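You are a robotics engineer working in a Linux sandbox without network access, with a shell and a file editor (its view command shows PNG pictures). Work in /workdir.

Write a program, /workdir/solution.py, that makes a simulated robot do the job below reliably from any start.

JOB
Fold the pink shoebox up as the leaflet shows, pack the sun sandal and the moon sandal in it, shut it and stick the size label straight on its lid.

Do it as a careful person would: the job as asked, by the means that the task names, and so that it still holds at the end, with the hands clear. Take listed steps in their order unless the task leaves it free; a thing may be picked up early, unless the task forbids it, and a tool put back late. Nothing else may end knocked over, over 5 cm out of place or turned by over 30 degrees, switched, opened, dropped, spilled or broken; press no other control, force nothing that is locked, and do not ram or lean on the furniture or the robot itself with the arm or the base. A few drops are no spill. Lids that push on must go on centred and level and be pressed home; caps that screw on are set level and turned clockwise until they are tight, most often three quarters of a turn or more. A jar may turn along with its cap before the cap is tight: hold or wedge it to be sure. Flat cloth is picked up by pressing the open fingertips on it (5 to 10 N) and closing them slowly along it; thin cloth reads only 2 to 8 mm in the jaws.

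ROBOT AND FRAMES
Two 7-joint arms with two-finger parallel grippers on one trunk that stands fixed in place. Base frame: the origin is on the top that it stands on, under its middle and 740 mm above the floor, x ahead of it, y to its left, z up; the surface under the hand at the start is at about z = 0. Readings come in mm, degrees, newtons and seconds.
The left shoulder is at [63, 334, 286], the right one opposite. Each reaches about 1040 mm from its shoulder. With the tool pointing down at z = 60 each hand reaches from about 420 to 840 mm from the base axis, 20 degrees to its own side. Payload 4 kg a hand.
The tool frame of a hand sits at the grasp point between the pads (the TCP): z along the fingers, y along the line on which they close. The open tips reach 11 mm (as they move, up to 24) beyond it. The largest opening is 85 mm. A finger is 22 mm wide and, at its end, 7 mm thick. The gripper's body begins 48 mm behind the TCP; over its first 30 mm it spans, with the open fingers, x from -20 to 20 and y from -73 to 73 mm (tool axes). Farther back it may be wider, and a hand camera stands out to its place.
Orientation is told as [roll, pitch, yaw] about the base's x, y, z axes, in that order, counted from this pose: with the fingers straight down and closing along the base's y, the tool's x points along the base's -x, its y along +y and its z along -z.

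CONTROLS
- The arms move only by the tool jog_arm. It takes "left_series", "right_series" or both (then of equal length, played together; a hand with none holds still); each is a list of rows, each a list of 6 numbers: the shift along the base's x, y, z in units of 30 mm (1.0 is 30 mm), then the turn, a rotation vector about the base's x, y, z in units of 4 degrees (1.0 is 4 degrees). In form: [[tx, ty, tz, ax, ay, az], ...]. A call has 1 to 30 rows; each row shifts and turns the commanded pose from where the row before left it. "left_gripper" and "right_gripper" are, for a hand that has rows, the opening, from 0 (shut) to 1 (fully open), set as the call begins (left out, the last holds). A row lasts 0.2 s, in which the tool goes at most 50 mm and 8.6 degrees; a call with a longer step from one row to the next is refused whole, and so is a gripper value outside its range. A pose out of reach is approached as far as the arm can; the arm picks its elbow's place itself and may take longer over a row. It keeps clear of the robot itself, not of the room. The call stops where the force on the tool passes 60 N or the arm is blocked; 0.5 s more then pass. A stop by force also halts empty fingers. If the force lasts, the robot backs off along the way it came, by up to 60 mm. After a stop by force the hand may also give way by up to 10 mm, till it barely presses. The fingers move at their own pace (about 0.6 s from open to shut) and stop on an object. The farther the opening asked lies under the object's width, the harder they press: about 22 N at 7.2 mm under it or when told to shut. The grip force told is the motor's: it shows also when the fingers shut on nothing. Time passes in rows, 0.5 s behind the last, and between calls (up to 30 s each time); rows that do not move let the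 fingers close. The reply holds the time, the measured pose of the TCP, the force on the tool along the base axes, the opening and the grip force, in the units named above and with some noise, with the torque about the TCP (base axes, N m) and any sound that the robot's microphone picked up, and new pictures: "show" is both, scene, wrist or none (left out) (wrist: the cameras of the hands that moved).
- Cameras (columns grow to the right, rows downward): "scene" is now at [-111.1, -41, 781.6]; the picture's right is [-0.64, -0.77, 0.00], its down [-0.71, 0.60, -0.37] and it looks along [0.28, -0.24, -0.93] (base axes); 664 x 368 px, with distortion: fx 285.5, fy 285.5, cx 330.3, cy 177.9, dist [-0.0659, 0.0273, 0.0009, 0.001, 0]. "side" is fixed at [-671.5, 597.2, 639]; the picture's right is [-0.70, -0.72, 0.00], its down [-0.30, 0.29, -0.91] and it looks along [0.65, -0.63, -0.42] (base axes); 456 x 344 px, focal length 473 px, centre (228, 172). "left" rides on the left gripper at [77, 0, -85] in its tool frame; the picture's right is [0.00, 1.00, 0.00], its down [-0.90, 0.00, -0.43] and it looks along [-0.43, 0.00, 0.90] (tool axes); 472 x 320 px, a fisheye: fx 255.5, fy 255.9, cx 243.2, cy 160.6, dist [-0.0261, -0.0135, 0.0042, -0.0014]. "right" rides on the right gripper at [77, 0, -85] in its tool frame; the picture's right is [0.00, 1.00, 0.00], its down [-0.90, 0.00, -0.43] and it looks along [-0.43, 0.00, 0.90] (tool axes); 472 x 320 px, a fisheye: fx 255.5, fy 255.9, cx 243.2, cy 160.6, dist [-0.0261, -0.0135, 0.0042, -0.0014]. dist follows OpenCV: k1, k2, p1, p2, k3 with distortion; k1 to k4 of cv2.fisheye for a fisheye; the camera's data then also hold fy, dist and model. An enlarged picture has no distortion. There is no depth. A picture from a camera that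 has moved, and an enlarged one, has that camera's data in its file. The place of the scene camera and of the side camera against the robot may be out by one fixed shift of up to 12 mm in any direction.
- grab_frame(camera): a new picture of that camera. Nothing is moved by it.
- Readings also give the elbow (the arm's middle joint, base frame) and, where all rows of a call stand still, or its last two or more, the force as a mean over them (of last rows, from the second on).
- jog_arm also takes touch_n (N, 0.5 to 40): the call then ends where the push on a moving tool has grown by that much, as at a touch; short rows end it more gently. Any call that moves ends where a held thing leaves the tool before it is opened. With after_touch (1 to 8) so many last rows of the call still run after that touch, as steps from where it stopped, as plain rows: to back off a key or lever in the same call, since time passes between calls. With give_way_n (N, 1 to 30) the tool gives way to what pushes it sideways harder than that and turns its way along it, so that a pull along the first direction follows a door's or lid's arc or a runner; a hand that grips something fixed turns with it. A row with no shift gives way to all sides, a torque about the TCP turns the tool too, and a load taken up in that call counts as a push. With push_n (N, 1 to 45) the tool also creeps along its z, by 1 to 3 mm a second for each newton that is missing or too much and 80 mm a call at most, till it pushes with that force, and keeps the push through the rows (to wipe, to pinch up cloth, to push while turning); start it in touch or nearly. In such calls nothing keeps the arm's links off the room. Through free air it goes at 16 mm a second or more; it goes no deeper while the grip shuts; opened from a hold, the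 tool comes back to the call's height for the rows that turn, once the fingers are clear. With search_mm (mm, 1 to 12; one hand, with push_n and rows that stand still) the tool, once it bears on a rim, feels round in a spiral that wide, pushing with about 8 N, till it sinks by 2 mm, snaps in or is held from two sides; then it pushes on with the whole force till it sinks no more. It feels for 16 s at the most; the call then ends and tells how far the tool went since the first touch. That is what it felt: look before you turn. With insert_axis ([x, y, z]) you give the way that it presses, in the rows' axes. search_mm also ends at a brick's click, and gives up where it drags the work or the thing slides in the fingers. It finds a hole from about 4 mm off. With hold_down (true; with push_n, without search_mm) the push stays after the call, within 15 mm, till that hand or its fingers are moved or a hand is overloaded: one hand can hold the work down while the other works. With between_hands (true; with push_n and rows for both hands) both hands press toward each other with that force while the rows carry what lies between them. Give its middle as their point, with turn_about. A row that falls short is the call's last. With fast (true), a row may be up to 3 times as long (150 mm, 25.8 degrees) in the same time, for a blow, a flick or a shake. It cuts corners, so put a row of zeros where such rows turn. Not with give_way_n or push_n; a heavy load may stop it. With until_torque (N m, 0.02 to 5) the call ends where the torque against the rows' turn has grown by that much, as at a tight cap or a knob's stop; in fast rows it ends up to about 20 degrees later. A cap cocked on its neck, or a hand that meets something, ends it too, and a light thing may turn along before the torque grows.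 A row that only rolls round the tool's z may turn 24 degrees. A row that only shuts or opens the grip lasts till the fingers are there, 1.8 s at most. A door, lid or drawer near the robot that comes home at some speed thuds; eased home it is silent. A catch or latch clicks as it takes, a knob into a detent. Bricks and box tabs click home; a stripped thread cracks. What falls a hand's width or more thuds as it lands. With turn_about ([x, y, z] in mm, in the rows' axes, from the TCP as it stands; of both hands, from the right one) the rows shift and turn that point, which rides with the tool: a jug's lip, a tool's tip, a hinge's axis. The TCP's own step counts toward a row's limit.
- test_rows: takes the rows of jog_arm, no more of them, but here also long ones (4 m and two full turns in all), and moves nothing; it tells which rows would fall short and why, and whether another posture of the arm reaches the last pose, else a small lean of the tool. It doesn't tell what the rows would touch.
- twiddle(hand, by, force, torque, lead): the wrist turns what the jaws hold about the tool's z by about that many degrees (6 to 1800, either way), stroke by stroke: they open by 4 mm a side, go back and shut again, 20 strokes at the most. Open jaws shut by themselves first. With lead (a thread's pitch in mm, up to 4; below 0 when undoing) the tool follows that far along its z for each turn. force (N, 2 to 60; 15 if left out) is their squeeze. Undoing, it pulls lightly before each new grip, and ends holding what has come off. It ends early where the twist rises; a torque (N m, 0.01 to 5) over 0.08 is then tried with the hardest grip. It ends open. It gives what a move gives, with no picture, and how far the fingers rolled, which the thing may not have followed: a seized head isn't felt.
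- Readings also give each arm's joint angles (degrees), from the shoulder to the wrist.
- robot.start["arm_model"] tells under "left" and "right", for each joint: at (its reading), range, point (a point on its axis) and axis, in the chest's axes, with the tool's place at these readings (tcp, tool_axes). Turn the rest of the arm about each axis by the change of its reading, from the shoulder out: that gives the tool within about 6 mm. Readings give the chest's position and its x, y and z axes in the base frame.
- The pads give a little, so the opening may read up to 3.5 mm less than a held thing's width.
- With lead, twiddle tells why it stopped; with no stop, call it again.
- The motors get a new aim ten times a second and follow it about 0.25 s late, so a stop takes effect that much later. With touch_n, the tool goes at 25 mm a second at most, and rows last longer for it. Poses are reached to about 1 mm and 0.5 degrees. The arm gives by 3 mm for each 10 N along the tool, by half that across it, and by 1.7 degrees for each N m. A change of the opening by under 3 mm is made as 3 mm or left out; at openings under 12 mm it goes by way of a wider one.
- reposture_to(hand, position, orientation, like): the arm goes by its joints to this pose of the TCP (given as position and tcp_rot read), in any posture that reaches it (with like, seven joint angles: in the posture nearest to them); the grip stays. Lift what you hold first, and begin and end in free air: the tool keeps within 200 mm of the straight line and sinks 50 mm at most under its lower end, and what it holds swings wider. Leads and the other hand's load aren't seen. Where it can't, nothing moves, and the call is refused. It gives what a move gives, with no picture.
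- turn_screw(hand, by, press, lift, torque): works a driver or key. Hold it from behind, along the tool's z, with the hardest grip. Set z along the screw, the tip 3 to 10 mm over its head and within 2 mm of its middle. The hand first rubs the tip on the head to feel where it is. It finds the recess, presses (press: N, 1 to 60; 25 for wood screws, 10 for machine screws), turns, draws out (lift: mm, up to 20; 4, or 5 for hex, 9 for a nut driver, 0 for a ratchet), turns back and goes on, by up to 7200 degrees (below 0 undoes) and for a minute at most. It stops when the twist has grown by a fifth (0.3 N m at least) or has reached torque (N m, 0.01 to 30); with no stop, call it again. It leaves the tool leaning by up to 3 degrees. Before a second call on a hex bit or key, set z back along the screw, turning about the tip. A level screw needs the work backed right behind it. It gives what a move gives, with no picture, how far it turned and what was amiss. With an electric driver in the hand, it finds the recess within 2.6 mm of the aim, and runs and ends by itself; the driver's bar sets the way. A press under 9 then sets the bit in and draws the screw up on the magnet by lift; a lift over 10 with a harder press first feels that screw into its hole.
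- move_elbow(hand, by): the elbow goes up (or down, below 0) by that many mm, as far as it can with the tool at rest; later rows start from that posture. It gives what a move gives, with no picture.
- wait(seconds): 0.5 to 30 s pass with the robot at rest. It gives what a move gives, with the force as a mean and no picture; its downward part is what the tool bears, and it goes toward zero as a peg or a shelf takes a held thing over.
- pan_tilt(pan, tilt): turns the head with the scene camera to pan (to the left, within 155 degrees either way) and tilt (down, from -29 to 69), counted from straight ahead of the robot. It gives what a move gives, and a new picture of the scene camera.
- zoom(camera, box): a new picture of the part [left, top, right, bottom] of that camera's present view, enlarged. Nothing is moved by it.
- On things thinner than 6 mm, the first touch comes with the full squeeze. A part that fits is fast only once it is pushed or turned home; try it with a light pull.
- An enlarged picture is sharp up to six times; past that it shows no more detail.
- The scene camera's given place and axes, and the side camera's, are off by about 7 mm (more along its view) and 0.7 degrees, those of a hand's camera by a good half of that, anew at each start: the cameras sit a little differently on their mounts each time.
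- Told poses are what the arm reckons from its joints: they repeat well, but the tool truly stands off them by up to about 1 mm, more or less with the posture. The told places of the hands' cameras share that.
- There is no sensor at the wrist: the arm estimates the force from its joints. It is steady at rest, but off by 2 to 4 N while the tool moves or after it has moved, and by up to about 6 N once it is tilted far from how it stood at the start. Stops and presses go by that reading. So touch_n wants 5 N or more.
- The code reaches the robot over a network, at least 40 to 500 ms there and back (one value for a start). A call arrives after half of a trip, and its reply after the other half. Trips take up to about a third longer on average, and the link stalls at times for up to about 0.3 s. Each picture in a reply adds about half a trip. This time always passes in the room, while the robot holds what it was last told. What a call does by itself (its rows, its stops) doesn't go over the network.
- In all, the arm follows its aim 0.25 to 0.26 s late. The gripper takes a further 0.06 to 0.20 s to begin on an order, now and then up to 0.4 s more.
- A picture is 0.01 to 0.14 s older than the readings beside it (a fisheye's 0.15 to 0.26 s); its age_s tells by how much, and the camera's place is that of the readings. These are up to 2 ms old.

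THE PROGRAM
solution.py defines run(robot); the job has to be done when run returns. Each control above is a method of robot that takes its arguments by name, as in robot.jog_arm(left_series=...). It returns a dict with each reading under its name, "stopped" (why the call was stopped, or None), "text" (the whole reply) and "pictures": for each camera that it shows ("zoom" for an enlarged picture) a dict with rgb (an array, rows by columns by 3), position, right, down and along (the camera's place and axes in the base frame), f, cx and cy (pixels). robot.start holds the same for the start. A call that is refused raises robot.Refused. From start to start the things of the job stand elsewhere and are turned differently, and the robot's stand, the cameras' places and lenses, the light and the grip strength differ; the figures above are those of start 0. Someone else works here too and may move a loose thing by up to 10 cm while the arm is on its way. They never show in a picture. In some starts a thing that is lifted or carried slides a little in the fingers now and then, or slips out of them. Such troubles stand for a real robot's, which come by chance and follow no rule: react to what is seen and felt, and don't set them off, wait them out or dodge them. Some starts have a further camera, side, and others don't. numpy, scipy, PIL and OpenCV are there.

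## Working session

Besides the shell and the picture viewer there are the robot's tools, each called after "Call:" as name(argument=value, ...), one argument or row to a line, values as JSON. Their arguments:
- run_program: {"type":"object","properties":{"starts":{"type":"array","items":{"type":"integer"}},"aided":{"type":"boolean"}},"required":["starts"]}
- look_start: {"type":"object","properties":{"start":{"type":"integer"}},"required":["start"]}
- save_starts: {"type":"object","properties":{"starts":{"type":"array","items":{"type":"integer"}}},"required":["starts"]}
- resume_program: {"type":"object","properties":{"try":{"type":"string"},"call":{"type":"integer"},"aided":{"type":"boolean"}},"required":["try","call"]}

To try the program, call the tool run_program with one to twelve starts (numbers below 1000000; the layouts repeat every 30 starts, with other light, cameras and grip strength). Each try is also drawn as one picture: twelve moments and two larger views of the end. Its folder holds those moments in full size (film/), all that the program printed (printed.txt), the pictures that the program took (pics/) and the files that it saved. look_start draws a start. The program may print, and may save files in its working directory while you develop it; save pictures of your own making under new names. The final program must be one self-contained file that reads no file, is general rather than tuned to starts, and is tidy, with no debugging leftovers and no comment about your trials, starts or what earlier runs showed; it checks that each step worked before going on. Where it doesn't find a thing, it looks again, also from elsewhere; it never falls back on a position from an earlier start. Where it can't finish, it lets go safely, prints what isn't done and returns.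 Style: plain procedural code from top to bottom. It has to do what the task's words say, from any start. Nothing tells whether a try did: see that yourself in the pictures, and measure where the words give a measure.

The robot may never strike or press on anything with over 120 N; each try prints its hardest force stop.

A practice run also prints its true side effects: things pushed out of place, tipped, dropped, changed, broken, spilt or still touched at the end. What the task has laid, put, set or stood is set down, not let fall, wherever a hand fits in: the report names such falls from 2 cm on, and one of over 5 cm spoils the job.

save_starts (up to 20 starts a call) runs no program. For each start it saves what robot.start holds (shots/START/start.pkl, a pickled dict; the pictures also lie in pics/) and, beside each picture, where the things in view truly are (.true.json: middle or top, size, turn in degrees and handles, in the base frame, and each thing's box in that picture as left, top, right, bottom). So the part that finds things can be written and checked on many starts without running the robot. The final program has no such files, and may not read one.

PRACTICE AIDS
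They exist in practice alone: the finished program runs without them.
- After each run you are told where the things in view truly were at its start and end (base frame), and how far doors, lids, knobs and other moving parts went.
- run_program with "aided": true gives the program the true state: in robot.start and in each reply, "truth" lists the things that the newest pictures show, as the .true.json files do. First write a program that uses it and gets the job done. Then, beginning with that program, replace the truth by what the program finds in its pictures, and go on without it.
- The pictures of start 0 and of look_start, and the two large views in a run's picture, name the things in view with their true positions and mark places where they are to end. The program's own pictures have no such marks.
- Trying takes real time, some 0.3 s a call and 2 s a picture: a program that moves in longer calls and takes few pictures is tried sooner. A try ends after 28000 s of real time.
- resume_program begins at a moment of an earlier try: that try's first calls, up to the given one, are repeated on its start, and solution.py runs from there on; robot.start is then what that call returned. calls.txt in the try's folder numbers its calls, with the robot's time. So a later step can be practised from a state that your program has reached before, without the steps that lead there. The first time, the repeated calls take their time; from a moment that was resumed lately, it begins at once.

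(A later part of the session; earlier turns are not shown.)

```bash
cd /workdir && cat src/b_arm.py
```

```text
# ---------------------------------------------------------------- the arms

SIDE = {'left': 1, 'right': -1}
SHOULDER = {'left': vec(60, 330, 285.7), 'right': vec(60, -330, 285.7)}
UPPER_ARM, FOREARM, HAND = 420.8, 314.4, 309.5
JOINT_HIGH = vec(175, 126, 175, 145, 175, 117, 175)
JOINT_LOW = vec(-175, -126, -175, 12, -175, -117, -175)
DOWN = np.diag([-1.0, 1.0, -1.0])
HEAD = vec(-110, 0, 790)
MAST = [prism(ORIGIN, [(52 * cos(a), 52 * sin(a)) for a in range(0, 360, 45)], 0, 85),
        prism(ORIGIN, rectangle(-120, 75, -34, 34), 80, 115),
        prism((vec(-5, 0, 100), turn(Y, -12)), rectangle(-25, 25, -25, 25), 0, 720),
        prism(ORIGIN, rectangle(-260, -50, -105, 105), 730, 950)]
FINGER_BALLS, HAND_BALLS = 4, 20


def tip_reach(opening):
    """How far the fingertips stand beyond the TCP."""
    return np.sqrt(57.5 ** 2 - (opening / 2 - 5.7) ** 2) - 33.0


def tool_axes(along, across):
    """Tool axes with the fingers pointing along one direction and closing across another."""
    z = unit(along)
    y = unit(across - z * (across @ z))
    return np.c_[np.cross(y, z), y, z]


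def tip_at(point, axes, opening=0.0, x=0.0, y=0.0):
    """The tool pose that puts a spot on the end of the fingers at a point."""
    return point - axes @ vec(x, y, tip_reach(opening)), axes


def hand_balls(opening):
    """Balls (x, y, z, radius) in the tool frame that cover the hand, the fingers first."""
    pairs = [(0, opening / 2 + 2, 10, 12), (0, opening / 2 + 8, -15, 15), (0, opening / 4 + 30, -42, 18),
             (0, 50, -66, 21), (0, 22, -88, 25), (58, 28, -155, 27)]
    singles = [(0, 0, -74, 22), (0, 0, -124, 41), (-42, 0, -103, 23), (82, 0, -101, 21),
               (0, 0, -170, 40), (0, 0, -215, 40), (0, 0, -260, 48), (0, 0, -HAND, 58)]
    return np.array([(x, s * y, z, r) for x, y, z, r in pairs for s in (1, -1)] + singles, float)


def about_z(a):
    c, s, o = np.cos(a), np.sin(a), np.zeros_like(a)
    return np.stack([c, -s, o, s, c, o, o, o, o + 1], -1).reshape(np.shape(a) + (3, 3))


def about_y(a):
    c, s, o = np.cos(a), np.sin(a), np.zeros_like(a)
    return np.stack([c, o, s, o, o + 1, o, -s, o, c], -1).reshape(np.shape(a) + (3, 3))


def forward(hand, joints):
    """Elbow, wrist, TCP, tool axes and joint axes for any number of postures."""
    s, a = SIDE[hand], np.radians(joints)
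    frames = [about_z(-s * a[..., 0])]
    for i in range(1, 7):
        frames.append(frames[-1] @ (about_y(a[..., i]) if i % 2 else about_z(s * a[..., i])))
    elbow = SHOULDER[hand] + UPPER_ARM * frames[1][..., 2]
    wrist = elbow + FOREARM * frames[3][..., 2]
    spindles = [f[..., 1] if i % 2 else (s if i else -s) * f[..., 2] for i, f in enumerate(frames)]
    return elbow, wrist, wrist + HAND * frames[6][..., 2], frames[6] * (-1, -1, 1), np.stack(spindles, -2)


def postures(hand, position, axes, twist, flip):
    """Joint angles for tool poses, given the upper arm's twist and the way the wrist bends."""
    s = SIDE[hand]
    w = position - HAND * axes[..., 2] - SHOULDER[hand]
    a4 = np.arccos(np.clip((np.sum(w * w, -1) - UPPER_ARM ** 2 - FOREARM ** 2)
                           / (2 * UPPER_ARM * FOREARM), -1, 1))
    a3 = np.full_like(a4, s * np.radians(twist))
    x, y = FOREARM * np.sin(a4) * np.cos(a3), FOREARM * np.sin(a4) * np.sin(a3)
    z = UPPER_ARM + FOREARM * np.cos(a4)
    a2 = np.arccos(np.clip(w[..., 2] / np.hypot(x, z), -1, 1)) - np.arctan2(x, z)
    a1 = np.arctan2(w[..., 1], w[..., 0]) - np.arctan2(y, x * np.cos(a2) + z * np.sin(a2))
    rest = np.swapaxes(about_z(a1) @ about_y(a2) @ about_z(a3) @ about_y(a4), -1, -2) @ (axes * (-1, -1, 1))
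    a5 = np.arctan2(flip * rest[..., 1, 2], flip * rest[..., 0, 2])
    a6 = flip * np.arccos(np.clip(rest[..., 2, 2], -1, 1))
    a7 = np.arctan2(flip * rest[..., 2, 1], -flip * rest[..., 2, 0])
    return wrap(np.degrees(np.stack([-s * a1, a2, s * a3, a4, s * a5, a6, s * a7], -1)))


def follow(hand, joints, position, axes):
    """The postures that small jogs to these poses lead to, and by how much they miss them."""
    for _ in range(2):
        elbow, wrist, tcp, now, spindles = forward(hand, joints)
        pivots = np.stack([np.broadcast_to(SHOULDER[hand], tcp.shape)] * 3 + [elbow] + [wrist] * 3, 1)
        jacobian = np.concatenate([np.cross(spindles, tcp[:, None] - pivots) / 300, spindles], 2)
        error = np.c_[(position - tcp) / 300, np.cross(now, axes, axis=1).sum(2) / 2]
        square = np.swapaxes(jacobian, 1, 2) @ jacobian + 1e-4 * np.eye(6)
        joints = joints + np.degrees(jacobian @ np.linalg.solve(square, error[..., None]))[..., 0]
    return joints, 300 * np.linalg.norm(error, axis=1)


def arm_balls(hand, joints, opening=85.0):
    """Centres and radii of balls that cover the hand, the arm and what the hand carries."""
    elbow, wrist, tcp, axes, _ = forward(hand, joints)
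    local = np.vstack([hand_balls(opening), WORLD['load'][hand]])
    riding = tcp[..., None, :] + local[:, :3] @ np.swapaxes(axes, -1, -2)
    links = [wrist + share * (elbow - wrist) for share in (0.25, 0.5, 0.75, 1)]
    links += [elbow + share * (SHOULDER[hand] - elbow) for share in (0.2, 0.4, 0.6, 0.8, 1)]
    links += [np.broadcast_to(SHOULDER[hand] - drop * Z, tcp.shape) for drop in (70, 130, 190, 250)]
    centres = np.concatenate([riding[..., :HAND_BALLS, :], np.stack(links, -2), riding[..., HAND_BALLS:, :]], -2)
    radii = np.r_[local[:HAND_BALLS, 3], 45, 46, 52, 68, 56, 50, 50, 56, 66, 54, 52, 52, 52, local[HAND_BALLS:, 3]]
    return centres, radii


def gap_between(a, b):
    """The least gap between each set of balls in a and all the balls in b."""
    others = b[0].reshape(-1, 3)
    squares = np.sum(a[0] ** 2, -1)[..., None] + np.sum(others ** 2, 1) - 2 * a[0] @ others.T
    gaps = np.sqrt(np.maximum(squares, 0)) - np.resize(b[1], len(others))
    return (gaps.min(-1) - a[1]).min(-1)


def clearance(balls, card, fingers_touch):
    """The least room that each posture leaves; card may be passed more closely than hard things."""
    centres, radii = balls
    own, loose = slice(HAND_BALLS + 5, HAND_BALLS + 13), np.r_[:HAND_BALLS + 7, HAND_BALLS + 13:len(radii)]
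    far = np.r_[:HAND_BALLS, HAND_BALLS + 13:len(radii)]
    room = gap_between((centres[..., far, :], radii[far]), (centres.reshape(-1, len(radii), 3)[0, own][3:], radii[own][3:]))
    body = slice(FINGER_BALLS, HAND_BALLS + 4)
    room = np.minimum(room, (centres[..., body, 2] - radii[body]).min(-1) + 8)
    for solid in MAST + list(WORLD['solids'].values()):
        room = np.minimum(room, (distance_to(solid, centres[..., loose, :]) - radii[loose]).min(-1))
    near = np.r_[FINGER_BALLS if fingers_touch else 0:HAND_BALLS + 2, HAND_BALLS + 13:len(radii)]
    for solid in card:
        room = np.minimum(room, (distance_to(solid, centres[..., near, :]) - radii[near]).min(-1) + 12)
    return room


# ---------------------------------------------------------------- moving

def note(reply):
    if 'left_position' in reply:
        WORLD['reading'] = reply
    WORLD['clicks'] += any(line.startswith('heard') and 'click' in line for line in reply.get('text', '').split('\n'))
    return reply


def reading(hand, name):
    return np.array(WORLD['reading'][f'{hand}_{name}'], float)


def tool_pose(hand):
    axes = Rotation.from_euler('xyz', reading(hand, 'tcp_rot'), degrees=True).as_matrix() @ DOWN
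    return reading(hand, 'position'), axes


def pause(seconds):
    note(WORLD['robot'].wait(seconds=seconds))


def jog_rows(start, poses, step):
    rows = []
    for pose in poses:
        shift = pose[0] - start[0]
        twist = np.degrees(Rotation.from_matrix(pose[1] @ start[1].T).as_rotvec())
        count = int(max(np.linalg.norm(shift) / step, np.linalg.norm(twist) / 8)) + 1
        rows += [(np.r_[shift / 30, twist / 4] / count, blend(start, pose, (i + 1) / count)) for i in range(count)]
        start = pose
    return rows


def move(hand, poses, step=25.0, opening=None, **options):
    """Jog a hand through poses, by at most step mm a row. Returns why it stopped early, if it did."""
    rows = jog_rows(WORLD['aim'][hand], poses, step)
    grip = {} if opening is None else {f'{hand}_gripper': opening / 85}
    while rows:
        series = {f'{hand}_series': [row.tolist() for row, _ in rows[:30]]}
        stopped = note(WORLD['robot'].jog_arm(**series, **grip, **options))['stopped']
        grip = {}
        if stopped:
            WORLD['aim'][hand] = tool_pose(hand)
            if 'held thing' not in stopped or len(WORLD['load'][hand]):
                return stopped
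            done = int(np.argmin([np.linalg.norm(pose[0] - tool_pose(hand)[0]) for _, pose in rows[:30]]))
            rows = jog_rows(WORLD['aim'][hand], [pose for _, pose in rows[min(done + 1, len(rows) - 1):]], 45)
        else:
            WORLD['aim'][hand], rows = rows[:30][-1][1], rows[30:]
    if np.linalg.norm(WORLD['aim'][hand][0] - tool_pose(hand)[0]) > 20:
        WORLD['aim'][hand] = tool_pose(hand)
        return 'it fell short'
    return None


def set_opening(hand, opening):
    move(hand, [WORLD['aim'][hand]], opening=opening)


def joint_span(a, b):
    return np.abs((b - a) * (1.5, 1.5, 1, 1, 0.6, 0.8, 0.5)).max(-1)


def free_legs(hand, starts, ends, blocker, margin):
    """Which straight joint-space legs keep the margin from everything."""
    starts, ends = np.broadcast_arrays(np.atleast_2d(starts), np.atleast_2d(ends))
    count = int(joint_span(starts, ends).max() / 4) + 3
    free, card = np.ones(len(starts), bool), box_solids()
    for shares in (np.linspace(0, 1, 7)[1:], np.linspace(0, 1, count)[1:]):
        if free.any():
            joints = starts[free, None] + shares[:, None] * (ends - starts)[free, None]
            balls = arm_balls(hand, joints, float(reading(hand, 'opening')))
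            room = np.minimum(clearance(balls, card, False), gap_between(balls, blocker))
            free[free] = room.min(1) > margin
    return free


def route(hand, start, goal, other_joints, apart):
    """Postures that lead from start to goal past everything, or None."""
    if joint_span(start, goal) < 0.5:
        return []
    blocker = arm_balls(OTHER[hand], other_joints, float(reading(OTHER[hand], 'opening')))
    ends = arm_balls(hand, np.array([start, goal]), float(reading(hand, 'opening')))
    gaps = gap_between(ends, blocker)
    room = np.minimum(clearance(ends, box_solids(), False), gaps)
    if room[1] < 0 or gaps[1] < apart:
        return None
    margin = min(25.0, room.min() - 3)
    if free_legs(hand, start, goal, blocker, margin)[0]:
        return [goal]
    random = WORLD['random']
    for spread in (12, 25, 45):
        vias = start + random.uniform(0, 1, (120, 1)) * (goal - start) + random.normal(0, spread, (120, 7))
        vias = np.clip(vias - vec(0, spread / 2, 0, spread / 2, 0, 0, 0), JOINT_LOW + 8, JOINT_HIGH - 8)
        vias = vias[(vias[:, 1] > -25) & (np.abs(vias[:, 5]) > 12)]
        vias = vias[np.argsort(joint_span(start, vias) + joint_span(vias, goal))]
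        out, back = free_legs(hand, start, vias, blocker, margin), free_legs(hand, goal, vias, blocker, margin)
        if (out & back).any():
            return [vias[out & back][0], goal]
        for first in vias[out][:5] if back.any() and spread > 12 else ():
            joined = free_legs(hand, first, vias[back][:15], blocker, margin)
            if joined.any():
                return [first, vias[back][:15][joined][0], goal]
    return None


def reposture(hand, start, goal):
    """Go along a straight joint-space leg, in pieces over which the tool keeps near a line."""
    track = forward(hand, start + np.linspace(0, 1, 11)[:, None] * (goal - start))[2]
    bulge = np.linalg.norm(track - np.linspace(track[0], track[-1], 11), axis=1).max()
    if bulge > 110 or track[:, 2].min() < min(track[0, 2], track[-1, 2]) - 30:
        reposture(hand, start, (start + goal) / 2)
        reposture(hand, (start + goal) / 2, goal)
        return
    position, axes = forward(hand, goal)[2:4]
    orientation = Rotation.from_matrix(axes @ DOWN).as_euler('xyz', degrees=True)
    note(WORLD['robot'].reposture_to(hand=hand, position=position.tolist(),
                                     orientation=orientation.tolist(), like=goal.tolist()))
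    WORLD['aim'][hand] = position, axes


def rests(hand):
    """Ways for a hand that has nothing to do: stay, or wait high up and out of the head's view."""
    now = reading(hand, 'joint angles')
    joints = np.array([now] + [(swing, lean, 0, bend, 0, min(110, 180 - lean - bend), np.clip(now[6], -150, 150))
                               for swing in range(-160, 161, 20) for lean, bend in ((5, 90), (20, 70), (-15, 95))])
    centres, radii = arm_balls(hand, joints)
    room = clearance((centres, radii), box_solids(), False)
    costs = 0.15 * joint_span(now, joints) + np.maximum(0, 60 - room)
    costs[0] = 0
    if 'box' in WORLD:
        sight = np.linspace(HEAD, WORLD['box'][0], 10), np.linspace(0, 200, 10)
        costs += 0.5 * np.maximum(0, -gap_between((centres[:, :HAND_BALLS + 7], radii[:HAND_BALLS + 7]), sight))
    return [{'hand': hand, 'joints': joints[i], 'balls': (centres[i:i + 1], radii), 'cost': costs[i]}
            for i in np.argsort(costs) if i == 0 or room[i] > 25]


def itinerary(goals):
    """Legs that bring both arms to their goal postures, one arm at a time, or None."""
    orders = [[(hand, goals[hand]), (OTHER[hand], goals[OTHER[hand]])] for hand in HANDS]
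    for hand in HANDS:
        busy = arm_balls(OTHER[hand], np.linspace(reading(OTHER[hand], 'joint angles'), goals[OTHER[hand]], 6))
        aside = [rest['joints'] for rest in rests(hand) if gap_between(rest['balls'], busy).min() > 70]
        orders += [[(hand, joints), (OTHER[hand], goals[OTHER[hand]]), (hand, goals[hand])] for joints in aside[:1]]
    for order in orders:
        now, legs = {hand: reading(hand, 'joint angles') for hand in HANDS}, []
        for hand, goal in order:
            settled = joint_span(now[OTHER[hand]], goals[OTHER[hand]]) < 0.5
            stops = route(hand, now[hand], goal, now[OTHER[hand]], 0 if settled else 45)
            if stops is None:
                break
            legs += [(hand, a, b) for a, b in zip([now[hand]] + stops, stops)]
            now[hand] = goal
        else:
            return legs
    return None


def way(poses, opening=0.0, cost=0.0, hands=HANDS, touch=True, **details):
    """One manner of doing a stroke: the tool poses from its start in free air to its end."""
    return {'poses': poses, 'opening': opening, 'cost': cost, 'hands': hands, 'touch': touch, **details}


def evenly(poses, count):
    """Positions and axes at even steps along a list of poses."""
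    positions = np.array([pose[0] for pose in poses + poses[-1:]])
    turns = Rotation.from_matrix(np.array([pose[1] for pose in poses + poses[-1:]]))
    twists = (turns[1:] * turns[:-1].inv()).as_rotvec()
    lengths = np.linalg.norm(np.diff(positions, axis=0), axis=1) + 200 * np.linalg.norm(twists, axis=1) + 1e-6
    marks = np.interp(np.linspace(0, lengths.sum(), count), np.r_[0, np.cumsum(lengths)], np.arange(len(positions)))
    index = np.minimum(marks.astype(int), len(poses) - 1)
    share = (marks - index)[:, None]
    return (positions[index] + share * (positions[index + 1] - positions[index]),
            (Rotation.from_rotvec(share * twists[index]) * turns[index]).as_matrix())


def options(hand, ways, frame, card, from_here=False):
    """The ways that this hand can go through, each with a posture to start in, the best first."""
    ways = [w for w in ways if hand in w['hands']]
    if not ways:
        return []
    count = int(np.clip(max(len(jog_rows(w['poses'][0], w['poses'], 30)) for w in ways[:3]), 3, 70))
    tracks = [evenly([compose(frame, pose) for pose in w['poses']], count) for w in ways]
    positions, axes = np.array([t[0] for t in tracks]), np.array([t[1] for t in tracks])
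    now = reading(hand, 'joint angles')
    seeds = [np.tile(now, (len(ways), 1))] if from_here else [
        postures(hand, positions[:, 0], axes[:, 0], twist, flip)
        for twist in (0, 30, -30, 65, -65) for flip in (1, -1)]
    index, joints = np.tile(np.arange(len(ways)), len(seeds)), np.concatenate(seeds)[:, None]
    for i in range(count):
        reached, miss = follow(hand, joints[:, -1], positions[index, i], axes[index, i])
        good = ((miss < 10) & (np.abs(reached - joints[:, -1]).max(1) < 35)
                & np.all((reached > JOINT_LOW + 2) & (reached < JOINT_HIGH - 2), 1))
        index, joints = index[good], np.concatenate([joints, reached[:, None]], 1)[good]
    if not len(index):
        return []
    joints = joints[:, 1:]
    centres, radii = arm_balls(hand, joints, ways[0]['opening'])
    room = clearance((centres, radii), card, ways[0]['touch']).min(1)
    slack = np.minimum(joints - JOINT_LOW, JOINT_HIGH - joints).min(1)
    costs = (np.array([w['cost'] for w in ways])[index] + np.maximum(0, 35 - room)
             + np.maximum(0, vec(15, 15, 15, 6, 25, 12, 25) - slack).sum(1) + 0.1 * np.abs(joints[:, 0, 2])
             + np.maximum(0, 20 - np.abs(joints[..., 5]).min(1)) + 0.06 * joint_span(now, joints[:, 0]))
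    return [{**ways[index[i]], 'hand': hand, 'joints': joints[i, 0], 'last': joints[i, -1], 'room': room[i],
             'balls': (centres[i], radii), 'cost': costs[i]} for i in np.argsort(costs) if room[i] > 8]


def pairings(ways, helps=None, frame=ORIGIN, card=None, help_card=None):
    """Pairs of a way for one hand and a way for the other that keep clear of each other, the best first."""
    card = box_solids() if card is None else card
    found = []
    for hand in HANDS:
        works = options(hand, ways, frame, card)[:60]
        if not works:
            continue
        helpers = rests(OTHER[hand]) if helps is None else options(
            OTHER[hand], helps, frame, card if help_card is None else help_card)[:250]
        if not helpers:
            continue
        middles = np.array([h['balls'][0][len(h['balls'][0]) // 2] for h in helpers]), helpers[0]['balls'][1]
        for work in works:
            if len(found) > 5 and work['cost'] + helpers[0]['cost'] > sorted(f[0] for f in found)[5]:
                break
            rough = gap_between(middles, (work['balls'][0][::3], work['balls'][1]))
            ranks = np.array([h['cost'] for h in helpers]) + np.maximum(0, 45 - rough)
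            for i in [i for i in np.argsort(ranks) if rough[i] > 12][:4]:
                gap = gap_between(helpers[i]['balls'], work['balls']).min()
                if gap > 12:
                    found.append((work['cost'] + helpers[i]['cost'] + max(0, 45 - gap), work, helpers[i]))
                    break
    return sorted(found, key=lambda pairing: pairing[0])


def get_ready(found):
    """Bring both hands to the start of the best pairing that can be reached. Returns its two ways."""
    for _, work, helper in found[:8]:
        legs = itinerary({w['hand']: w['joints'] for w in (work, helper)})
        if legs is None:
            continue
        try:
            for leg in legs:
                reposture(*leg)
        except WORLD['robot'].Refused:
            continue
        return work, helper
    raise RuntimeError('the hands find no way to the work')
```

```bash
cd /workdir && cat src/d_fold.py
```

```text
# ---------------------------------------------------------------- strokes on the box

def on_box(poses):
    return [compose(WORLD['box'], pose) for pose in poses]


def leg(poses, step=25.0, opening=None, rest=0.0, bear=None, then=None):
    """A part of a stroke: poses to go through, mm a row, the opening set at its start, seconds held at its end."""
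    return {'poses': poses, 'step': step, 'opening': opening, 'rest': rest, 'bear': bear, 'then': then}


def stroke(acts, cost=0.0, **details):
    """A way made of acts, each a list of legs; the two hands take turns, act by act."""
    legs = [part for act in acts for part in act]
    poses = [pose for part in legs for pose in part['poses']]
    return way(poses, max(part['opening'] or 0 for part in legs), cost, acts=acts, **details)


def sprung(angle):
    """The angle that a crease springs back to after it has been held at this one."""
    return angle * (0.4 + 0.00145 * abs(angle))


def standing_on(point, axes):
    """The pose in which the shut fingertips just touch a level surface at a point."""
    return tip_at(point + Z * (np.abs(axes[2, :2]) @ (11, 6.5)), axes)


def hold_ways(spots, push=None):
    """Ways to press the card down at one of the spots; the fingers are stiffest against a push along their x."""
    ways = []
    for (rank, spot), spin, tilt in itertools.product(enumerate(spots), range(0, 360, 30), (0, 15, -15, 28, -28, 40, -40)):
        axes = turn(Z, spin) @ turn(Y, tilt) @ DOWN
        pose = standing_on(vec(*spot, CARD)[:3], axes)
        askew = 0 if push is None else abs(axes[:, 1] @ push)
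        acts = [[leg([backed(pose, 90), shifted(pose, 3 * Z)], opening=0, then=hold_down)],
                [leg([shifted(pose, 28 * Z), backed(shifted(pose, 28 * Z), 75)])]]
        ways.append(stroke(acts, 3 * rank + abs(tilt) / 8 + 12 * askew, touch=len(spot) > 2, tag=(spot, spin, tilt)))
    return ways


def press_down(hand, force, **options):
    for _ in range(4):
        still = {f'{hand}_series': [[0] * 6] * 8}
        if not note(WORLD['robot'].jog_arm(**still, push_n=force, insert_axis=[0, 0, -1], **options))['stopped']:
            break
    WORLD['aim'][hand] = tool_pose(hand)


def set_tabs(hand):
    """Press on the wall's top with the palm; the tabs snap in as the jaws let the wall go."""
    clicks = WORLD['clicks']
    for force in (40, 45, 45):
        set_opening(hand, 7.5)
        pause(0.5)
        press_down(hand, force)
        peek('   pressed ' + st(hand), (hand,))
        set_opening(hand, 13)
        peek('   opened ' + st(hand) + str(WORLD['clicks']), (hand,))
        if WORLD['clicks'] > clicks:
            break


def hold_down(hand):
    press_down(hand, 18, hold_down=True)


def bear_on(hand, toward, idle):
    """Push on until the fingers bear firmly on the card's edge. Returns how much farther that took them."""
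    extra = np.zeros(3)
    while np.linalg.norm(extra) < 9:
        lack = 11 - (idle - reading(hand, 'contact_force')) @ toward
        if lack >= 1: log('   lack', round(lack, 1))
        if lack < 1:
            break
        step = min(4.0, 0.7 * lack + 0.5) * toward
        move(hand, [shifted(WORLD['aim'][hand], step)], 5)
        extra += step
    return extra


def run_legs(hand, legs):
    extra = np.zeros(3)
    for i, part in enumerate(legs):
        idle = reading(hand, 'contact_force')
        poses = [shifted(pose, extra * np.clip(2 - k / 4, 0, 1)) for k, pose in enumerate(on_box(part['poses']))]
        move(hand, poses, part['step'], part['opening'])
        extra = np.zeros(3) if part['bear'] is None else bear_on(hand, WORLD['box'][1] @ part['bear'], idle)
        if part['rest']:
            pause(part['rest'])
        if part['then']:
            part['then'](hand)
        if WORLD.get('verbose'): peek(f'   {i} ' + st(hand), ('scene', hand))


def perform(job):
    work, holder = get_ready(pairings(job['ways'], job['holds'], WORLD['box'], job['card'], job['swept']))
    for held, worked in itertools.zip_longest(holder.get('acts', []), work['acts'], fillvalue=[]):
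        run_legs(holder['hand'], held)
        run_legs(work['hand'], worked)
    WORLD['aim'] = {hand: tool_pose(hand) for hand in HANDS}
    WORLD['folds'].update(job['after'])


def job_of(ways, holds, after, touched=(), passing=()):
    """A piece of work: its ways, the ways to hold the box for it, and the card that each hand has to avoid."""
    swept = box_solids() + [solid for folds in passing for solid in box_solids(folds, set(PANELS) - set(touched))]
    return {'ways': ways, 'holds': holds, 'after': after, 'card': box_solids(without=touched), 'swept': swept}


def pusher(push, spin, tilt=0.0, lean=0.0):
    """Axes for shut fingers that push along a level direction with their narrow side, tips ahead by tilt."""
    across = np.cross(Z, push)
    return turn(push, lean) @ tool_axes(sin(tilt) * push - cos(tilt) * Z, spin * across)


def edge_at(point, axes, push):
    """The pose that puts the lowest spot of the fingertips' leading edge at a point."""
    return tip_at(point + Z * 6.5 * abs(axes[2, 1]), axes, x=11 * np.sign(axes[:, 0] @ push))


def arc_point(hinge, out, radius, angle):
    return hinge + radius * (cos(angle) * out + sin(angle) * Z)


def pry_legs(hinge, out, axes, length, angle, seconds, overhang=0.0):
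    """Bear on a flat flap's edge, take it up to an angle, hold it there and ease it back."""
    def at(points):
        return [edge_at(point, axes, -out) for point in points]

    start = hinge + (length + 12) * out
    arc = [arc_point(hinge, out, length - np.interp(a, (0, 30, 90), (6, 8, 16)), a) - Z for a in np.r_[0:angle:10, angle]]
    back = [arc_point(hinge, out, length - 14, a) for a in np.linspace(angle, sprung(angle) - 12, 4)[1:]]
    away = back[-1] + 22 * out
    return [leg(at([start + overhang * out + 85 * Z, start + overhang * out + 7 * Z, start + 7 * Z]), opening=0), leg(at([start - Z, arc[0]]), 5, bear=-out),
            leg(at(arc[1:]), 6, rest=seconds), leg(at(back + [away, away + (85 - away[2]) * Z]), 15)]


def pry_ways(hinges, out, turns):
    ways = []
    for hinge, spin, lean in itertools.product(hinges, (1, -1), (0, 12, -12, 25, -25)):
        axes = pusher(-out, spin, lean=lean)
        legs = [part for ahead, *arc in turns for part in pry_legs(hinge + ahead * out, out, axes, *arc)]
        ways.append(stroke([legs], abs(lean), tag=(spin, lean)))
    return ways


def pinch_on(name, folds, spot, out, spin, lean=0.0):
    """The pose, in the box's frame, in which the fingertips pinch a panel at a spot of the flat blank."""
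    axes = turn(Z, lean) @ tool_axes(-out, spin * Z)
    return compose(panel_poses({**WORLD['folds'], **folds})[name], tip_at(vec(*spot, CARD / 2), axes))


LID = ('lid', 'tuck', ('wing', 1), ('wing', -1))


def front_wall_job(angle=159):
    ways = pry_ways([vec(u, -WALL_V, 0) for u in (35, -35)], -Y, [(0, 67.6, angle, 6)])
    moving = ('front', ('front ear', 1), ('front ear', -1))
    return job_of(ways, hold_ways([(0, 35), (0, 20)], Y), {'front': sprung(angle)}, moving, [{'front': angle}])


def tuck_lift_job(angle=142):
    ways = pry_ways([vec(0, TUCK_V, 0)], Y, [(0, TUCK_END - TUCK_V, angle, 2)])
    return job_of(ways, hold_ways([(0, 150), (0, 170)], Y), {'tuck': sprung(angle)}, ['tuck'], [{'tuck': angle}])


def back_wall_job(angle=143):
    """Lead the lid by its tuck flap: lever it off the table, then push the wall up and over with it."""
    ways, start = [], WORLD['folds']['tuck']
    for spin, lean, lever in itertools.product((1, -1), (0, 15, -15, 30, -30), (30, 20)):
        def at(path):
            return [pinch_on('tuck', {'back': back, 'lid': slope - back, 'tuck': stand - slope},
                             (0, TUCK_END - 22), Y, spin, lean) for back, slope, stand in path]

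        grip, low = at([(0, 0, start)]), start - lever
        tent = [(a, -np.degrees(np.arcsin(0.55 * sin(a))), low) for a in (0, 15, 30, 45)]
        end = at([(120, 45, 85), (sprung(angle) - 10, 32, 85)])
        legs = [leg([backed(grip[0], 70)] + grip, opening=40), leg(grip, opening=0),
                leg(at([(a, a, start + (88 - start) * a / 75) for a in (15, 30, 45, 60, 75)]), 15, rest=3),
                leg(at([(a, a, low + 0.8 * a) for a in (60, 45, 30, 15, 0)]), 15), leg(at(tent), 4),
                leg(at([(65, -10, 70), (90, 15, 80), (120, 40, 85), (angle, 52, 85)]), 10, rest=5),
                leg(end, 12), leg(end[-1:], opening=45), leg([backed(end[-1], 60)])]
        ways.append(stroke([legs], abs(lean) / 2 + (30 - lever) / 2, tag=(spin, lean, lever)))
    moving = LID + ('back', ('back ear', 1), ('back ear', -1))
    after = {'back': sprung(angle) - 19, 'lid': -52, 'tuck': 50}
    return job_of(ways, hold_ways([(0, -15), (0, -28)], Y), after, moving, [{'back': angle, 'lid': 52 - angle, 'tuck': 30}])


def ear_job(wall, side, angle=148):
    name, end = (wall + ' ear', side), 1 if wall == 'back' else -1
    ways, start = [], WORLD['folds'][name]
    for spin, lean in itertools.product((1, -1), (0, 15, -15, 30, -30)):
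        def at(angles):
            return [pinch_on(name, {name: a, wall: 88}, (side * 120, end * 104), end * Y, spin, lean) for a in angles]

        grip = shifted(*at([start]), 56 * end * (cos(WORLD['folds'][wall]) - cos(88)) * Y)
        back = at(np.linspace(angle, sprung(angle), 4)[1:])
        legs = [leg([backed(grip, 60), grip], opening=30), leg([grip], opening=0),
                leg(at(np.r_[start:angle:15, angle]), 12, rest=3), leg(back, 12),
                leg(back[-1:], opening=30), leg([backed(back[-1], 60)])]
        ways.append(stroke([legs], abs(lean) / 2, tag=(spin, lean)))
    return job_of(ways, hold_ways([(-side * 45, 0), (-side * 125, 0)]), {name: sprung(angle)}, [name], [{name: angle}])


def side_of(side):
    return [(name, side) for name in ('outer', 'rim', 'inner')]


def side_crease_job(side):
    """Start the creases of a side: first the two at the wall's top, then the one at its foot."""
    roll = INNER_U - SIDE_U
    ways = pry_ways([vec(side * SIDE_U, 0, 0)], side * X, [(roll, INNER_END - SIDE_U - roll, 130, 1.5), (0, roll + 1, 86, 2, 45)])
    return job_of(ways, hold_ways([(-side * 40, 0)], X), dict(zip(side_of(side), (45, 0, 58))), side_of(side),
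                  [dict(zip(side_of(side), (90, 0, 58)))])


def ear_holds(side):
    """Ways to hold the box by a back ear so that the back wall stands upright."""
    name, ways = ('back ear', side), []
    for spin, lean in itertools.product((1, -1), (0, 15, -15, 30, -30)):
        grip, held = (pinch_on(name, folds, (side * 116, 100), Y, spin, lean) for folds in ({}, {'back': 91}))
        ways.append(stroke([[leg([backed(grip, 60), grip], opening=30), leg([grip], opening=0), leg([held], 8)],
                            [leg([held], opening=30), leg([backed(held, 60)])]], abs(lean) / 3, tag=(spin, lean)))
    return ways


def side_roll_job(side):
    """One finger stands the outer wall up while the other turns the inner wall down; the palm sets the tabs."""
    ways, out, start = [], side * X, WORLD['folds']['outer', side]
    for spin, lean, slant, end in itertools.product((1, -1), (0, 12, -12, 24, -24), (42, 36), (1, -1)):
        def at(point, tilt, lean, opening, below=0):
            """The outer finger's pad lies on a point and reaches so far beyond it."""
            axes = tool_axes(-sin(tilt) * out - cos(tilt) * Z, spin * out)
            return tip_at(point + below * axes[:, 2], axes @ turn(Y, spin * side * lean), opening, y=spin * opening / 2)

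        def astride(height, opening):
            return at(hinge + (1 if opening > 8 else 1.4) * out + height * Z, 0, 30 * end, opening)

        hinge = vec(side * SIDE_U, 22 * end, 0)
        arc = [at(arc_point(hinge + gap * out, out, 73.5, a), slant, lean, 30, 10)
               for a, gap in zip(np.linspace(start, 90, 5), (13, 10, 8, 7, 7))]
        upright = [at(hinge + out + height * Z, tilt, lean + (30 * end - lean) * (1 - tilt / slant), 30)
                   for tilt, height in ((30, 64), (20, 62), (10, 60), (0, 58))]
        legs = [leg([backed(arc[0], 70), arc[0]], 12, opening=30), leg(arc + upright + [astride(34, 30)], 8),
                leg([astride(30, 13), astride(22, 13), astride(19, 7.5)], 10, opening=13, then=set_tabs),
                leg([astride(110, 7.5)], 12, opening=30)]
        ways.append(stroke([legs], abs(lean) / 2 + 42 - slant, tag=(spin, lean, slant, end)))
    holds = ear_holds(-side) if WORLD['folds']['outer', -side] < 80 else hold_ways([(-side * 86, 0, 69.7)], X)
    return job_of(ways, holds, dict.fromkeys(side_of(side), 90), side_of(side), [dict(zip(side_of(side), (90, 0, 90)))])


def slide_box(goal):
    """Take the box by its front wall and slide it to another place."""
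    ways, start = [], WORLD['box']
    for u, spin, lean, bow in itertools.product((35, -35), (1, -1), (0, 15, -15, 30, -30), (65,)):
        grip = pinch_on('front', {'front': 90}, (u, -92), -Y, spin, lean)
        poses = [shifted(compose(blend(start, goal, share), grip), bow*sin(180*share)*X) for share in np.linspace(0, 1, 10)]
        ways.append(way([backed(poses[0], 70)] + poses + [backed(poses[-1], 70)], 40, abs(lean) / 2, tag=(u, spin, lean)))
    work, _ = get_ready(pairings(ways, card=[]))
    hand, poses = work['hand'], work['poses']
    move(hand, poses[:2], opening=40)
    set_opening(hand, 0)
    move(hand, poses[2:-1], 20)
    set_opening(hand, 40)
    move(hand, poses[-1:])
    WORLD['box'] = goal




def tuck_holds(side):
    """Ways to hold the lid, and the box with it, by the tuck flap."""
    ways = []
    for u, spin, lean, bend in itertools.product((45, 15), (1, -1), (0, 15, -15, 30, -30, 45, -45), (0, 15, -15)):
        grip = pinch_on('tuck', {}, (side * u, TUCK_END - 25), Y, spin, lean)
        grip = compose(swung(place(grip, Z * tip_reach(0)), X, bend), grip)
        ways.append(stroke([[leg([backed(grip, 70), grip], opening=45), leg([grip], opening=0)],
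                            [leg([grip], opening=45), leg([backed(grip, 70)])]],
                           abs(lean) / 4 + abs(bend) + (45 - u) / 10, tag=(u, spin, lean, bend)))
    return ways


def wing_job(side, angle=162):
    """Hook a finger under a wing and take it over, while the other hand holds the lid."""
    name, out, ways = ('wing', side), side * X, []
    lid, start = panel_poses(WORLD['folds'])['lid'], WORLD['folds']['wing', side]
    hinge = vec(side * WING_U, 200, CARD / 2)
    for spin, lean, tilt in itertools.product((1, -1), (30, 15, 45, 0), (38, 30)):
        def at(path):
            poses = []
            for radius, a in path:
                axes = pusher(-out, spin, np.interp(a, (60, 160), (tilt, 15))) @ turn(X, -spin * side * lean)
                poses.append(compose(lid, tip_at(arc_point(hinge, out, radius, a), axes, x=11 * np.sign(axes[:, 0] @ -out))))
            return poses

        under = at([(75, start - 20), (51, start - 24)])
        back = at([(48, a) for a in np.linspace(angle, sprung(angle) - 20, 5)[1:]])
        legs = [leg([backed(under[0], 70)] + under, opening=0),
                leg(at([(48, a) for a in np.r_[start - 10:angle:15, angle]]), 8, rest=5),
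                leg(back + [backed(back[-1], 60)], 15)]
        ways.append(stroke([legs], abs(lean - 25) / 3 + 38 - tilt, tag=(spin, lean, tilt)))
    return job_of(ways, tuck_holds(-side), {name: sprung(angle) - 6}, [name], [{name: 90}, {name: angle}])


def touching(point, normal, axes, leading):
    """The pose in which shut fingertips rest on a surface, with their edge that faces one way over a point."""
    corners = np.array([(x, y, 0) for x in (11, -11) for y in (6.5, -6.5)]) @ axes.T
    edge = axes[:, :2] @ ((11, 6.5) * np.clip(4 * leading @ axes[:, :2], -1, 1))
    return tip_at(point - edge - normal * ((corners - edge) @ normal).min(), axes)


def on_back(name, spot, folds, axes, leading, off=0.0):
    """The pose in which the fingertips touch the outer face of a panel."""
    panel = panel_poses({**WORLD['folds'], **folds})[name]
    return touching(place(panel, (*spot, -off)), -panel[1][:, 2], axes, leading)


def raise_lid_job():
    """A finger behind the tuck flap brings the lid up and forward."""
    ways, lid, tuck = [], WORLD['folds']['lid'], WORLD['folds']['tuck']
    for spin, lean, tilt in itertools.product((1, -1), (0, 15, -15, 30, -30), (20, 35)):
        def at(a, off=0.0):
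            axes = pusher(-Y, spin, tilt - np.interp(a, (-50, 0), (0, 20)), lean)
            return on_back('tuck', (0, TUCK_V + 35), {'lid': a, 'tuck': tuck + min(20, (a - lid) / 2)}, axes, -Y, off)

        legs = [leg([backed(at(lid, 18), 60), at(lid, 18)], opening=0),
                leg([at(a) for a in np.linspace(lid, 56, 9)], 10, rest=3),
                leg([at(40), at(25), at(12, 8), backed(at(12, 8), 40)], 12)]
        ways.append(stroke([legs], abs(lean) / 2 + (tilt - 20) / 5, tag=(spin, lean, tilt)))
    return job_of(ways, None, {'lid': 20, 'tuck': tuck}, LID)


def back_stops():
    """Ways to set the open fingers behind the back wall, so that the box cannot slide away."""
    ways = []
    for spin, lean, tilt in itertools.product((1, -1), (0, 20, -20, 40, -40), (10, 25, 45)):
        axes = pusher(-Y, spin, tilt, lean)
        stop = tip_at(vec(0, WALL_V + 1, 54 - 25 * sin(abs(lean))), axes, 50, x=11 * np.sign(axes[:, 0] @ -Y))
        near = shifted(stop, 15 * Y)
        acts = [[leg([backed(near, 80), near], opening=50), leg([stop], 6)], [leg([near, backed(near, 80)])]]
        ways.append(stroke(acts, abs(lean) / 3 + tilt / 8, tag=(spin, lean, tilt)))
    return ways


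def tuck_in_job():
    """A finger on the tuck flap's back curls it under the lid and leads it in behind the front wall."""
    ways, lid, tuck = [], WORLD['folds']['lid'], WORLD['folds']['tuck']
    for spin, lean, tilt in itertools.product((1, -1), (0, 20, -20, 40, -40), (15, 30, 45)):
        def at(lid, tuck, off=0.0):
            edge = 1 if lid + tuck > 90 + tilt else -1
            return on_back('tuck', (0, TUCK_V + 33 - 11 * edge), {'lid': lid, 'tuck': tuck},
                           pusher(Y, spin, tilt, lean), edge * Y, off)

        path = list(np.linspace((lid, tuck), (max(lid, 40), 122), 7)) + [(52, 122), (62, 118), (71, 107)]
        legs = [leg([backed(at(lid, tuck, 15), 70), at(lid, tuck, 15)], opening=0)] + [leg([at(*p) for p in path[i:i + 2]], 6) for i in range(0, 10, 2)]
        legs += [leg([at(71, 107, 20), backed(at(71, 107, 20), 70)], 10)]
        ways.append(stroke([legs], abs(lean) / 3 + abs(tilt - 20) / 5, tag=(spin, lean, tilt)))
    return job_of(ways, back_stops(), {'lid': 68, 'tuck': 100}, LID)


def press_lid_job():
    ways = []
    for spin, tilt in itertools.product(range(0, 360, 45), (0, 15, -15, 30, -30)):
        arc = [on_back('lid', (0, TUCK_V - 22), {'lid': a}, turn(Z, spin) @ turn(Y, tilt) @ DOWN, 0 * Y)
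               for a in np.linspace(min(WORLD['folds']['lid'], 80) - 10, 88, 4)]
        legs = [leg([backed(arc[0], 40), arc[0]], opening=0), leg(arc, 5, then=lambda hand: press_down(hand, 15)),
                leg([shifted(arc[-1], 25 * Z), backed(arc[0], 40)], 10)]
        ways.append(stroke([legs], abs(tilt) / 2, tag=(spin, tilt)))
    return job_of(ways, None, {'lid': 90, 'tuck': 90}, LID)
```

```bash
cd /workdir && cat src/e_pack.py src/f_label.py dev/e_label.py dev/e1.py dev/e2.py
```

```text
# ---------------------------------------------------------------- the sandals

SANDAL_BALLS = np.array([(x, 0, 14, 25) for x in (-42, -14, 14, 42)], float)


def sandal_grips():
    return [(tip_at(vec(-8, 0, 9 + 8 * sin(abs(lean))), turn(Y, lean) @ turn(Z, spin) @ DOWN, 40), abs(lean) / 3)
            for spin in (0, 180) for lean in (0, 15, -15, 30, -30, 45, -45)]


def carry(name, spots):
    """Take a sandal to the best of some spots, each a pose and a cost."""
    start, plans = WORLD['sandals'][name], []
    for hand, (grip, cost) in itertools.product(HANDS, sandal_grips()):
        pose = compose(start, grip)
        take = way([backed(pose, 80), pose, shifted(pose, 110 * Z)], 70, cost, (hand,), grip=grip)
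        puts = [way([shifted(pose, 140 * spot[1][:, 2]), pose], 50, extra, (hand,), spot=spot)
                for spot, extra in spots for pose in [compose(spot, grip)]]
        best = [options(hand, ways, ORIGIN, [])[:1] for ways in ([take], puts)]
        if all(best):
            plans.append((best[0][0]['cost'] + best[1][0]['cost'], take, puts))
    _, take, puts = min(plans, key=lambda plan: plan[0])
    hand = get_ready(pairings([take]))[0]['hand']
    move(hand, take['poses'][:2], opening=70)
    set_opening(hand, 28)
    pause(0.5)
    move(hand, take['poses'][2:])
    width = float(reading(hand, 'opening'))
    log('  width', width, reading(hand, 'contact_force'))
    WORLD['load'][hand] = np.c_[place(inverse(take['grip']), SANDAL_BALLS[:, :3]), SANDAL_BALLS[:, 3]]
    put = get_ready(pairings(puts, card=[]))[0]
    move(hand, put['poses'], 10)
    WORLD['load'][hand] = np.zeros((0, 4))
    peek('  put ' + st(hand), (hand,)); log(T[name + ' sandal'])
    set_opening(hand, width + 9)
    move(hand, put['poses'][:1], 10)
    WORLD['sandals'][name] = put['spot']


def beds(end):
    """Where a sandal is let go in the box: on its inner edge, so that the hand leans clear of the wall."""
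    return [((vec(0, 27 if end > 0 else -22, 11), turn(X, 15 * end) @ turn(Z, yaw))) for yaw in (0, 180)]
# ---------------------------------------------------------------- the label

LABEL_HALF, LABEL_BEND, FEEDER_TOP, LID_TOP = 46.0, -15.3, 75.5, 68.6
LABEL_SPOT = level_pose(20, 0, 0, LID_TOP)
LABEL_BALLS = np.array([(x, y, 0, 16) for x in (-34, 0, 34) for y in (-34, 0, 34)], float)


def label_grips():
    """Pinches on the two free corners of the label, in its own frame."""
    for side, spin, slant in itertools.product((1,), (1, -1), (0, 20, -20, 45, -45, 70, 90)):
        along = cos(slant) * Y - side * sin(slant) * X
        yield tip_at(vec(side * (32 - 6 * sin(slant)), -33 - 6 * abs(sin(slant)), 0), tool_axes(along, spin * Z)), abs(slant) / 6


def bent_up(grip, angle):
    return compose(swung(vec(0, LABEL_BEND, 0), X, -angle), grip)


def peel_ways(grip):
    ways = []
    for angle in (30, 20, 42, 54, 8):
        pose = bent_up(grip, angle)
        under = shifted(pose, -Z * (3 + max(0, (31 * sin(angle) - 16) / cos(angle))))
        poses = [backed(shifted(under, -30 * Y), 50), shifted(under, -30 * Y), under, pose,
                 shifted(pose, vec(0, 3, 18)), shifted(pose, vec(0, 0, 40 + 70 * sin(angle)))]
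        ways.append(way(poses, 32, abs(angle - 30) / 3, grip=grip, tag=angle))
    return ways


def lay_ways(grip):
    """The label's far edge is set on the lid first, then the sheet is let down about it."""
    ways = []
    for angle in (35, 45, 55, 65):
        poses = [compose(LABEL_SPOT, compose(swung(vec(0, LABEL_HALF, 0), X, -a), bent_up(grip, angle - a)))
                 for a in np.linspace(angle, 0, 6)]
        away = shifted(poses[-1], vec(0, -30, 12))
        ways.append(way([shifted(poses[0], 45 * Z)] + poses + [away, backed(away, 60)], 20, (angle - 35) / 3, tag=angle))
    return ways
def run(robot):
    try: main(robot)
    except Exception: log(traceback.format_exc()[-400:])
def close(cam, name, p, rad=22):
    pic = note(WORLD['robot'].grab_frame(camera=cam))['pictures'][cam]
    uv = project(pic, p); k = rad*pic['f']/np.linalg.norm(p-pic['position']); H, W = pic['rgb'].shape[:2]
    pic = note(WORLD['robot'].zoom(camera=cam, box=[int(max(0, uv[0]-k)), int(max(0, uv[1]-k*.7)), int(min(W, uv[0]+k)), int(min(H, uv[1]+k*.7))]))['pictures']['zoom']
    Image.fromarray(pic['rgb']).save(name+'.png')
def cam_at(p, eye, spin=1):
    al = unit(p-eye); r = unit(np.cross(al, Z))*spin if abs(al[2]) < 0.99 else X*spin
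    C = np.c_[r, np.cross(al, r), al]; M = np.c_[vec(0, 1, 0), unit(vec(-.9, 0, -.43)), unit(vec(-.43, 0, .9))]
    ax = C @ M.T
    return eye-ax@vec(77, 0, -85), ax
def main(robot):
    restore(robot, '045_start3', 'l')
    lab = level_pose(299, 723, 101, FEEDER_TOP); feeder = WORLD['solids'].pop('feeder')
    plans = []
    for hand, (grip, cost) in itertools.product(HANDS, label_grips()):
        best = [options(hand, peel_ways(grip), lab, [])[:1], options(hand, lay_ways(grip), WORLD['box'], box_solids())[:1]]
        if all(best): plans.append((cost+best[0][0]['cost']+best[1][0]['cost'], hand, grip))
    _, h, grip = min(plans, key=lambda p: p[0])
    w, _ = get_ready(pairings([{**w, 'hands': (h,)} for w in peel_ways(grip)], frame=lab)); ps = [compose(lab, p) for p in w['poses']]
    def say(n, pic=True, fr=lab):
        if pic: close(h, 'a'+n, place(tool_pose(h), (0, 0, 50)), 70)
        else: note(robot.grab_frame(camera=h))
        t = T['size label']; log(n, st(h), place(inverse(fr), t['centre']), t['yaw'], t['tilt'], t['foot_top_z'], T['label feeder']['centre'], T['label feeder']['tilt'], angles())
    move(h, ps[:3], 10, opening=32); move(h, ps[3:4], 4); set_opening(h, 0); say('0', 0)
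    for a in (15,):
        p = compose(lab, compose(swung(vec(15.3, 0, 0), Y, -a), w['poses'][3])); move(h, [p], 3); say(f'r{a}', 0)
    for d in (12,):
        move(h, [shifted(p, d*Z)], 3); say(f'd{d}', 0)
    move(h, ps[5:], 10); say('2', 0)
    WORLD['solids']['feeder'] = feeder
    WORLD['load'][h] = np.c_[place(inverse(grip), LABEL_BALLS[:, :3]), LABEL_BALLS[:, 3]]
    holds = hold_ways([(-60, 30, LID_TOP), (-60, -20, LID_TOP)])
    w, hd = get_ready(pairings([{**w, 'hands': (h,)} for w in lay_ways(grip)], holds, WORLD['box'], [], box_solids())); ps = on_box(w['poses'])
    WORLD['load'][h] = np.zeros((0, 4)); WORLD['keep'] = h, ps
    mark('m')
    B = WORLD['box']
    move(h, ps[:2], 8); say('3', 1, B)
    move(h, ps[2:4], 4); say('4', 1, B)
    move(h, ps[4:7], 4); say('5', 1, B)
    run_legs(hd['hand'], hd['acts'][0]); say('6', 1, B)
    set_opening(h, 20); pause(0.5); say('7', 1, B)
    move(h, [blend(ps[6], ps[7], 0.4)], 3); say('8', 1, B)
    move(h, ps[7:8], 3); say('9', 1, B)
    move(h, ps[8:], 10); say('x', 1, B)
    run_legs(hd['hand'], hd['acts'][1]); say('y', 1, B)
    mark('n')
def run(robot):
    try: main(robot)
    except Exception: log(traceback.format_exc()[-400:])
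def close(cam, name, p, rad=22):
    pic = note(WORLD['robot'].grab_frame(camera=cam))['pictures'][cam]
    uv = project(pic, p); k = rad*pic['f']/np.linalg.norm(p-pic['position']); H, W = pic['rgb'].shape[:2]
    pic = note(WORLD['robot'].zoom(camera=cam, box=[int(max(0, uv[0]-k)), int(max(0, uv[1]-k*.7)), int(min(W, uv[0]+k)), int(min(H, uv[1]+k*.7))]))['pictures']['zoom']
    Image.fromarray(pic['rgb']).save(name+'.png')
def cam_at(p, eye, spin=1):
    al = unit(p-eye); r = unit(np.cross(al, Z))*spin if abs(al[2]) < 0.99 else X*spin
    C = np.c_[r, np.cross(al, r), al]; M = np.c_[vec(0, 1, 0), unit(vec(-.9, 0, -.43)), unit(vec(-.43, 0, .9))]
    ax = C @ M.T
    return eye-ax@vec(77, 0, -85), ax
def main(robot):
    restore(robot, '045_start3', 'l')
    lab = level_pose(299, 723, 101, FEEDER_TOP); feeder = WORLD['solids'].pop('feeder')
    plans = []
    for hand, (grip, cost) in itertools.product(HANDS, label_grips()):
        best = [options(hand, peel_ways(grip), lab, [])[:1], options(hand, lay_ways(grip), WORLD['box'], box_solids())[:1]]
        if all(best): plans.append((cost+best[0][0]['cost']+best[1][0]['cost'], hand, grip))
    _, h, grip = min(plans, key=lambda p: p[0])
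    w, _ = get_ready(pairings([{**w, 'hands': (h,)} for w in peel_ways(grip)], frame=lab)); ps = [compose(lab, p) for p in w['poses']]
    def say(n, pic=True, fr=lab):
        if pic: close(h, 'a'+n, place(tool_pose(h), (0, 0, 50)), 70)
        else: note(robot.grab_frame(camera=h))
        t = T['size label']; log(n, st(h), place(inverse(fr), t['centre']), t['yaw'], t['tilt'], t['foot_top_z'], T['label feeder']['centre'], T['label feeder']['tilt'], angles())
    move(h, ps[:3], 10, opening=32); move(h, ps[3:4], 4); set_opening(h, 0); say('0', 0)
    for a in (15,):
        p = compose(lab, compose(swung(vec(15.3, 0, 0), Y, -a), w['poses'][3])); move(h, [p], 3); say(f'r{a}', 0)
    for d in (12,):
        move(h, [shifted(p, d*Z)], 3); say(f'd{d}', 0)
    move(h, ps[5:], 10); say('2', 0)
    WORLD['solids']['feeder'] = feeder
    WORLD['load'][h] = np.c_[place(inverse(grip), LABEL_BALLS[:, :3]), LABEL_BALLS[:, 3]]
    holds = hold_ways([(-60, 30, LID_TOP), (-60, -20, LID_TOP)])
    w, hd = get_ready(pairings([{**w, 'hands': (h,)} for w in lay_ways(grip)], holds, WORLD['box'], [], box_solids())); ps = on_box(w['poses'])
    WORLD['load'][h] = np.zeros((0, 4)); WORLD['keep'] = h, ps
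    mark('m')
    B = WORLD['box']
    move(h, ps[:2], 8); say('3', 1, B)
    move(h, ps[2:4], 4); say('4', 1, B)
    move(h, ps[4:7], 4); say('5', 1, B)
    run_legs(hd['hand'], hd['acts'][0]); say('6', 1, B)
    set_opening(h, 20); pause(0.5); say('7', 1, B)
    move(h, [blend(ps[6], ps[7], 0.4)], 3); say('8', 1, B)
    move(h, ps[7:8], 3); say('9', 1, B)
    move(h, ps[8:], 10); say('x', 1, B)
    run_legs(hd['hand'], hd['acts'][1]); say('y', 1, B)
    mark('n')
def run(robot):
    try: main(robot)
    except Exception: log(traceback.format_exc()[-500:])
def goto(h, pose, g=0):
    o = options(h, [way([pose, pose])], ORIGIN, [])[0]
    reposture(h, reading(h, 'joint angles'), o['joints'])
def gap(q, g):
    return float(gap_between(arm_balls('left', q, g), arm_balls('right', reading('right', 'joint angles'), g)))
def main(robot):
    restore(robot, '024_start3', 'a')
    for h in HANDS: set_opening(h, 0)
    for sr, sl, tilt in ((90, 270, 0), (270, 90, 0), (0, 0, 0), (90, 0, 0), (90, 90, 0), (90, 270, 25), (90, 90, 25)):
        pl = (vec(400, 250, 130), turn(X, -tilt) @ turn(Z, sl) @ DOWN)
        goto('left', pl); goto('right', (vec(400, -100, 130), turn(Z, sr) @ DOWN))
        r = robot.test_rows(left_series=[[0, -1/3, 0, 0, 0, 0]]*30)
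        q = reading('left', 'joint angles')[None]; qs = []
        for i in range(1, 31):
            q, _ = follow('left', q, (pl[0]-10*i*Y)[None], pl[1][None]); qs.append(q[0])
        log(sr, sl, tilt, 'cams', tool_pose('right')[1][:, 0], pl[1][:, 0], r['text'][:260])
        log('   my gaps', [round(gap(q, 0)) for q in qs][9::2])
        for i in range(8, 30):
            if gap(qs[i], 0) > 110: continue
            if gap(qs[i], 0) < 5: break
            try: _reposture('left', reading('left', 'joint angles'), qs[i])
            except robot.Refused as e: log('   refused at row', i+1, gap(qs[i], 0), e); break
        move('left', [pl])
```

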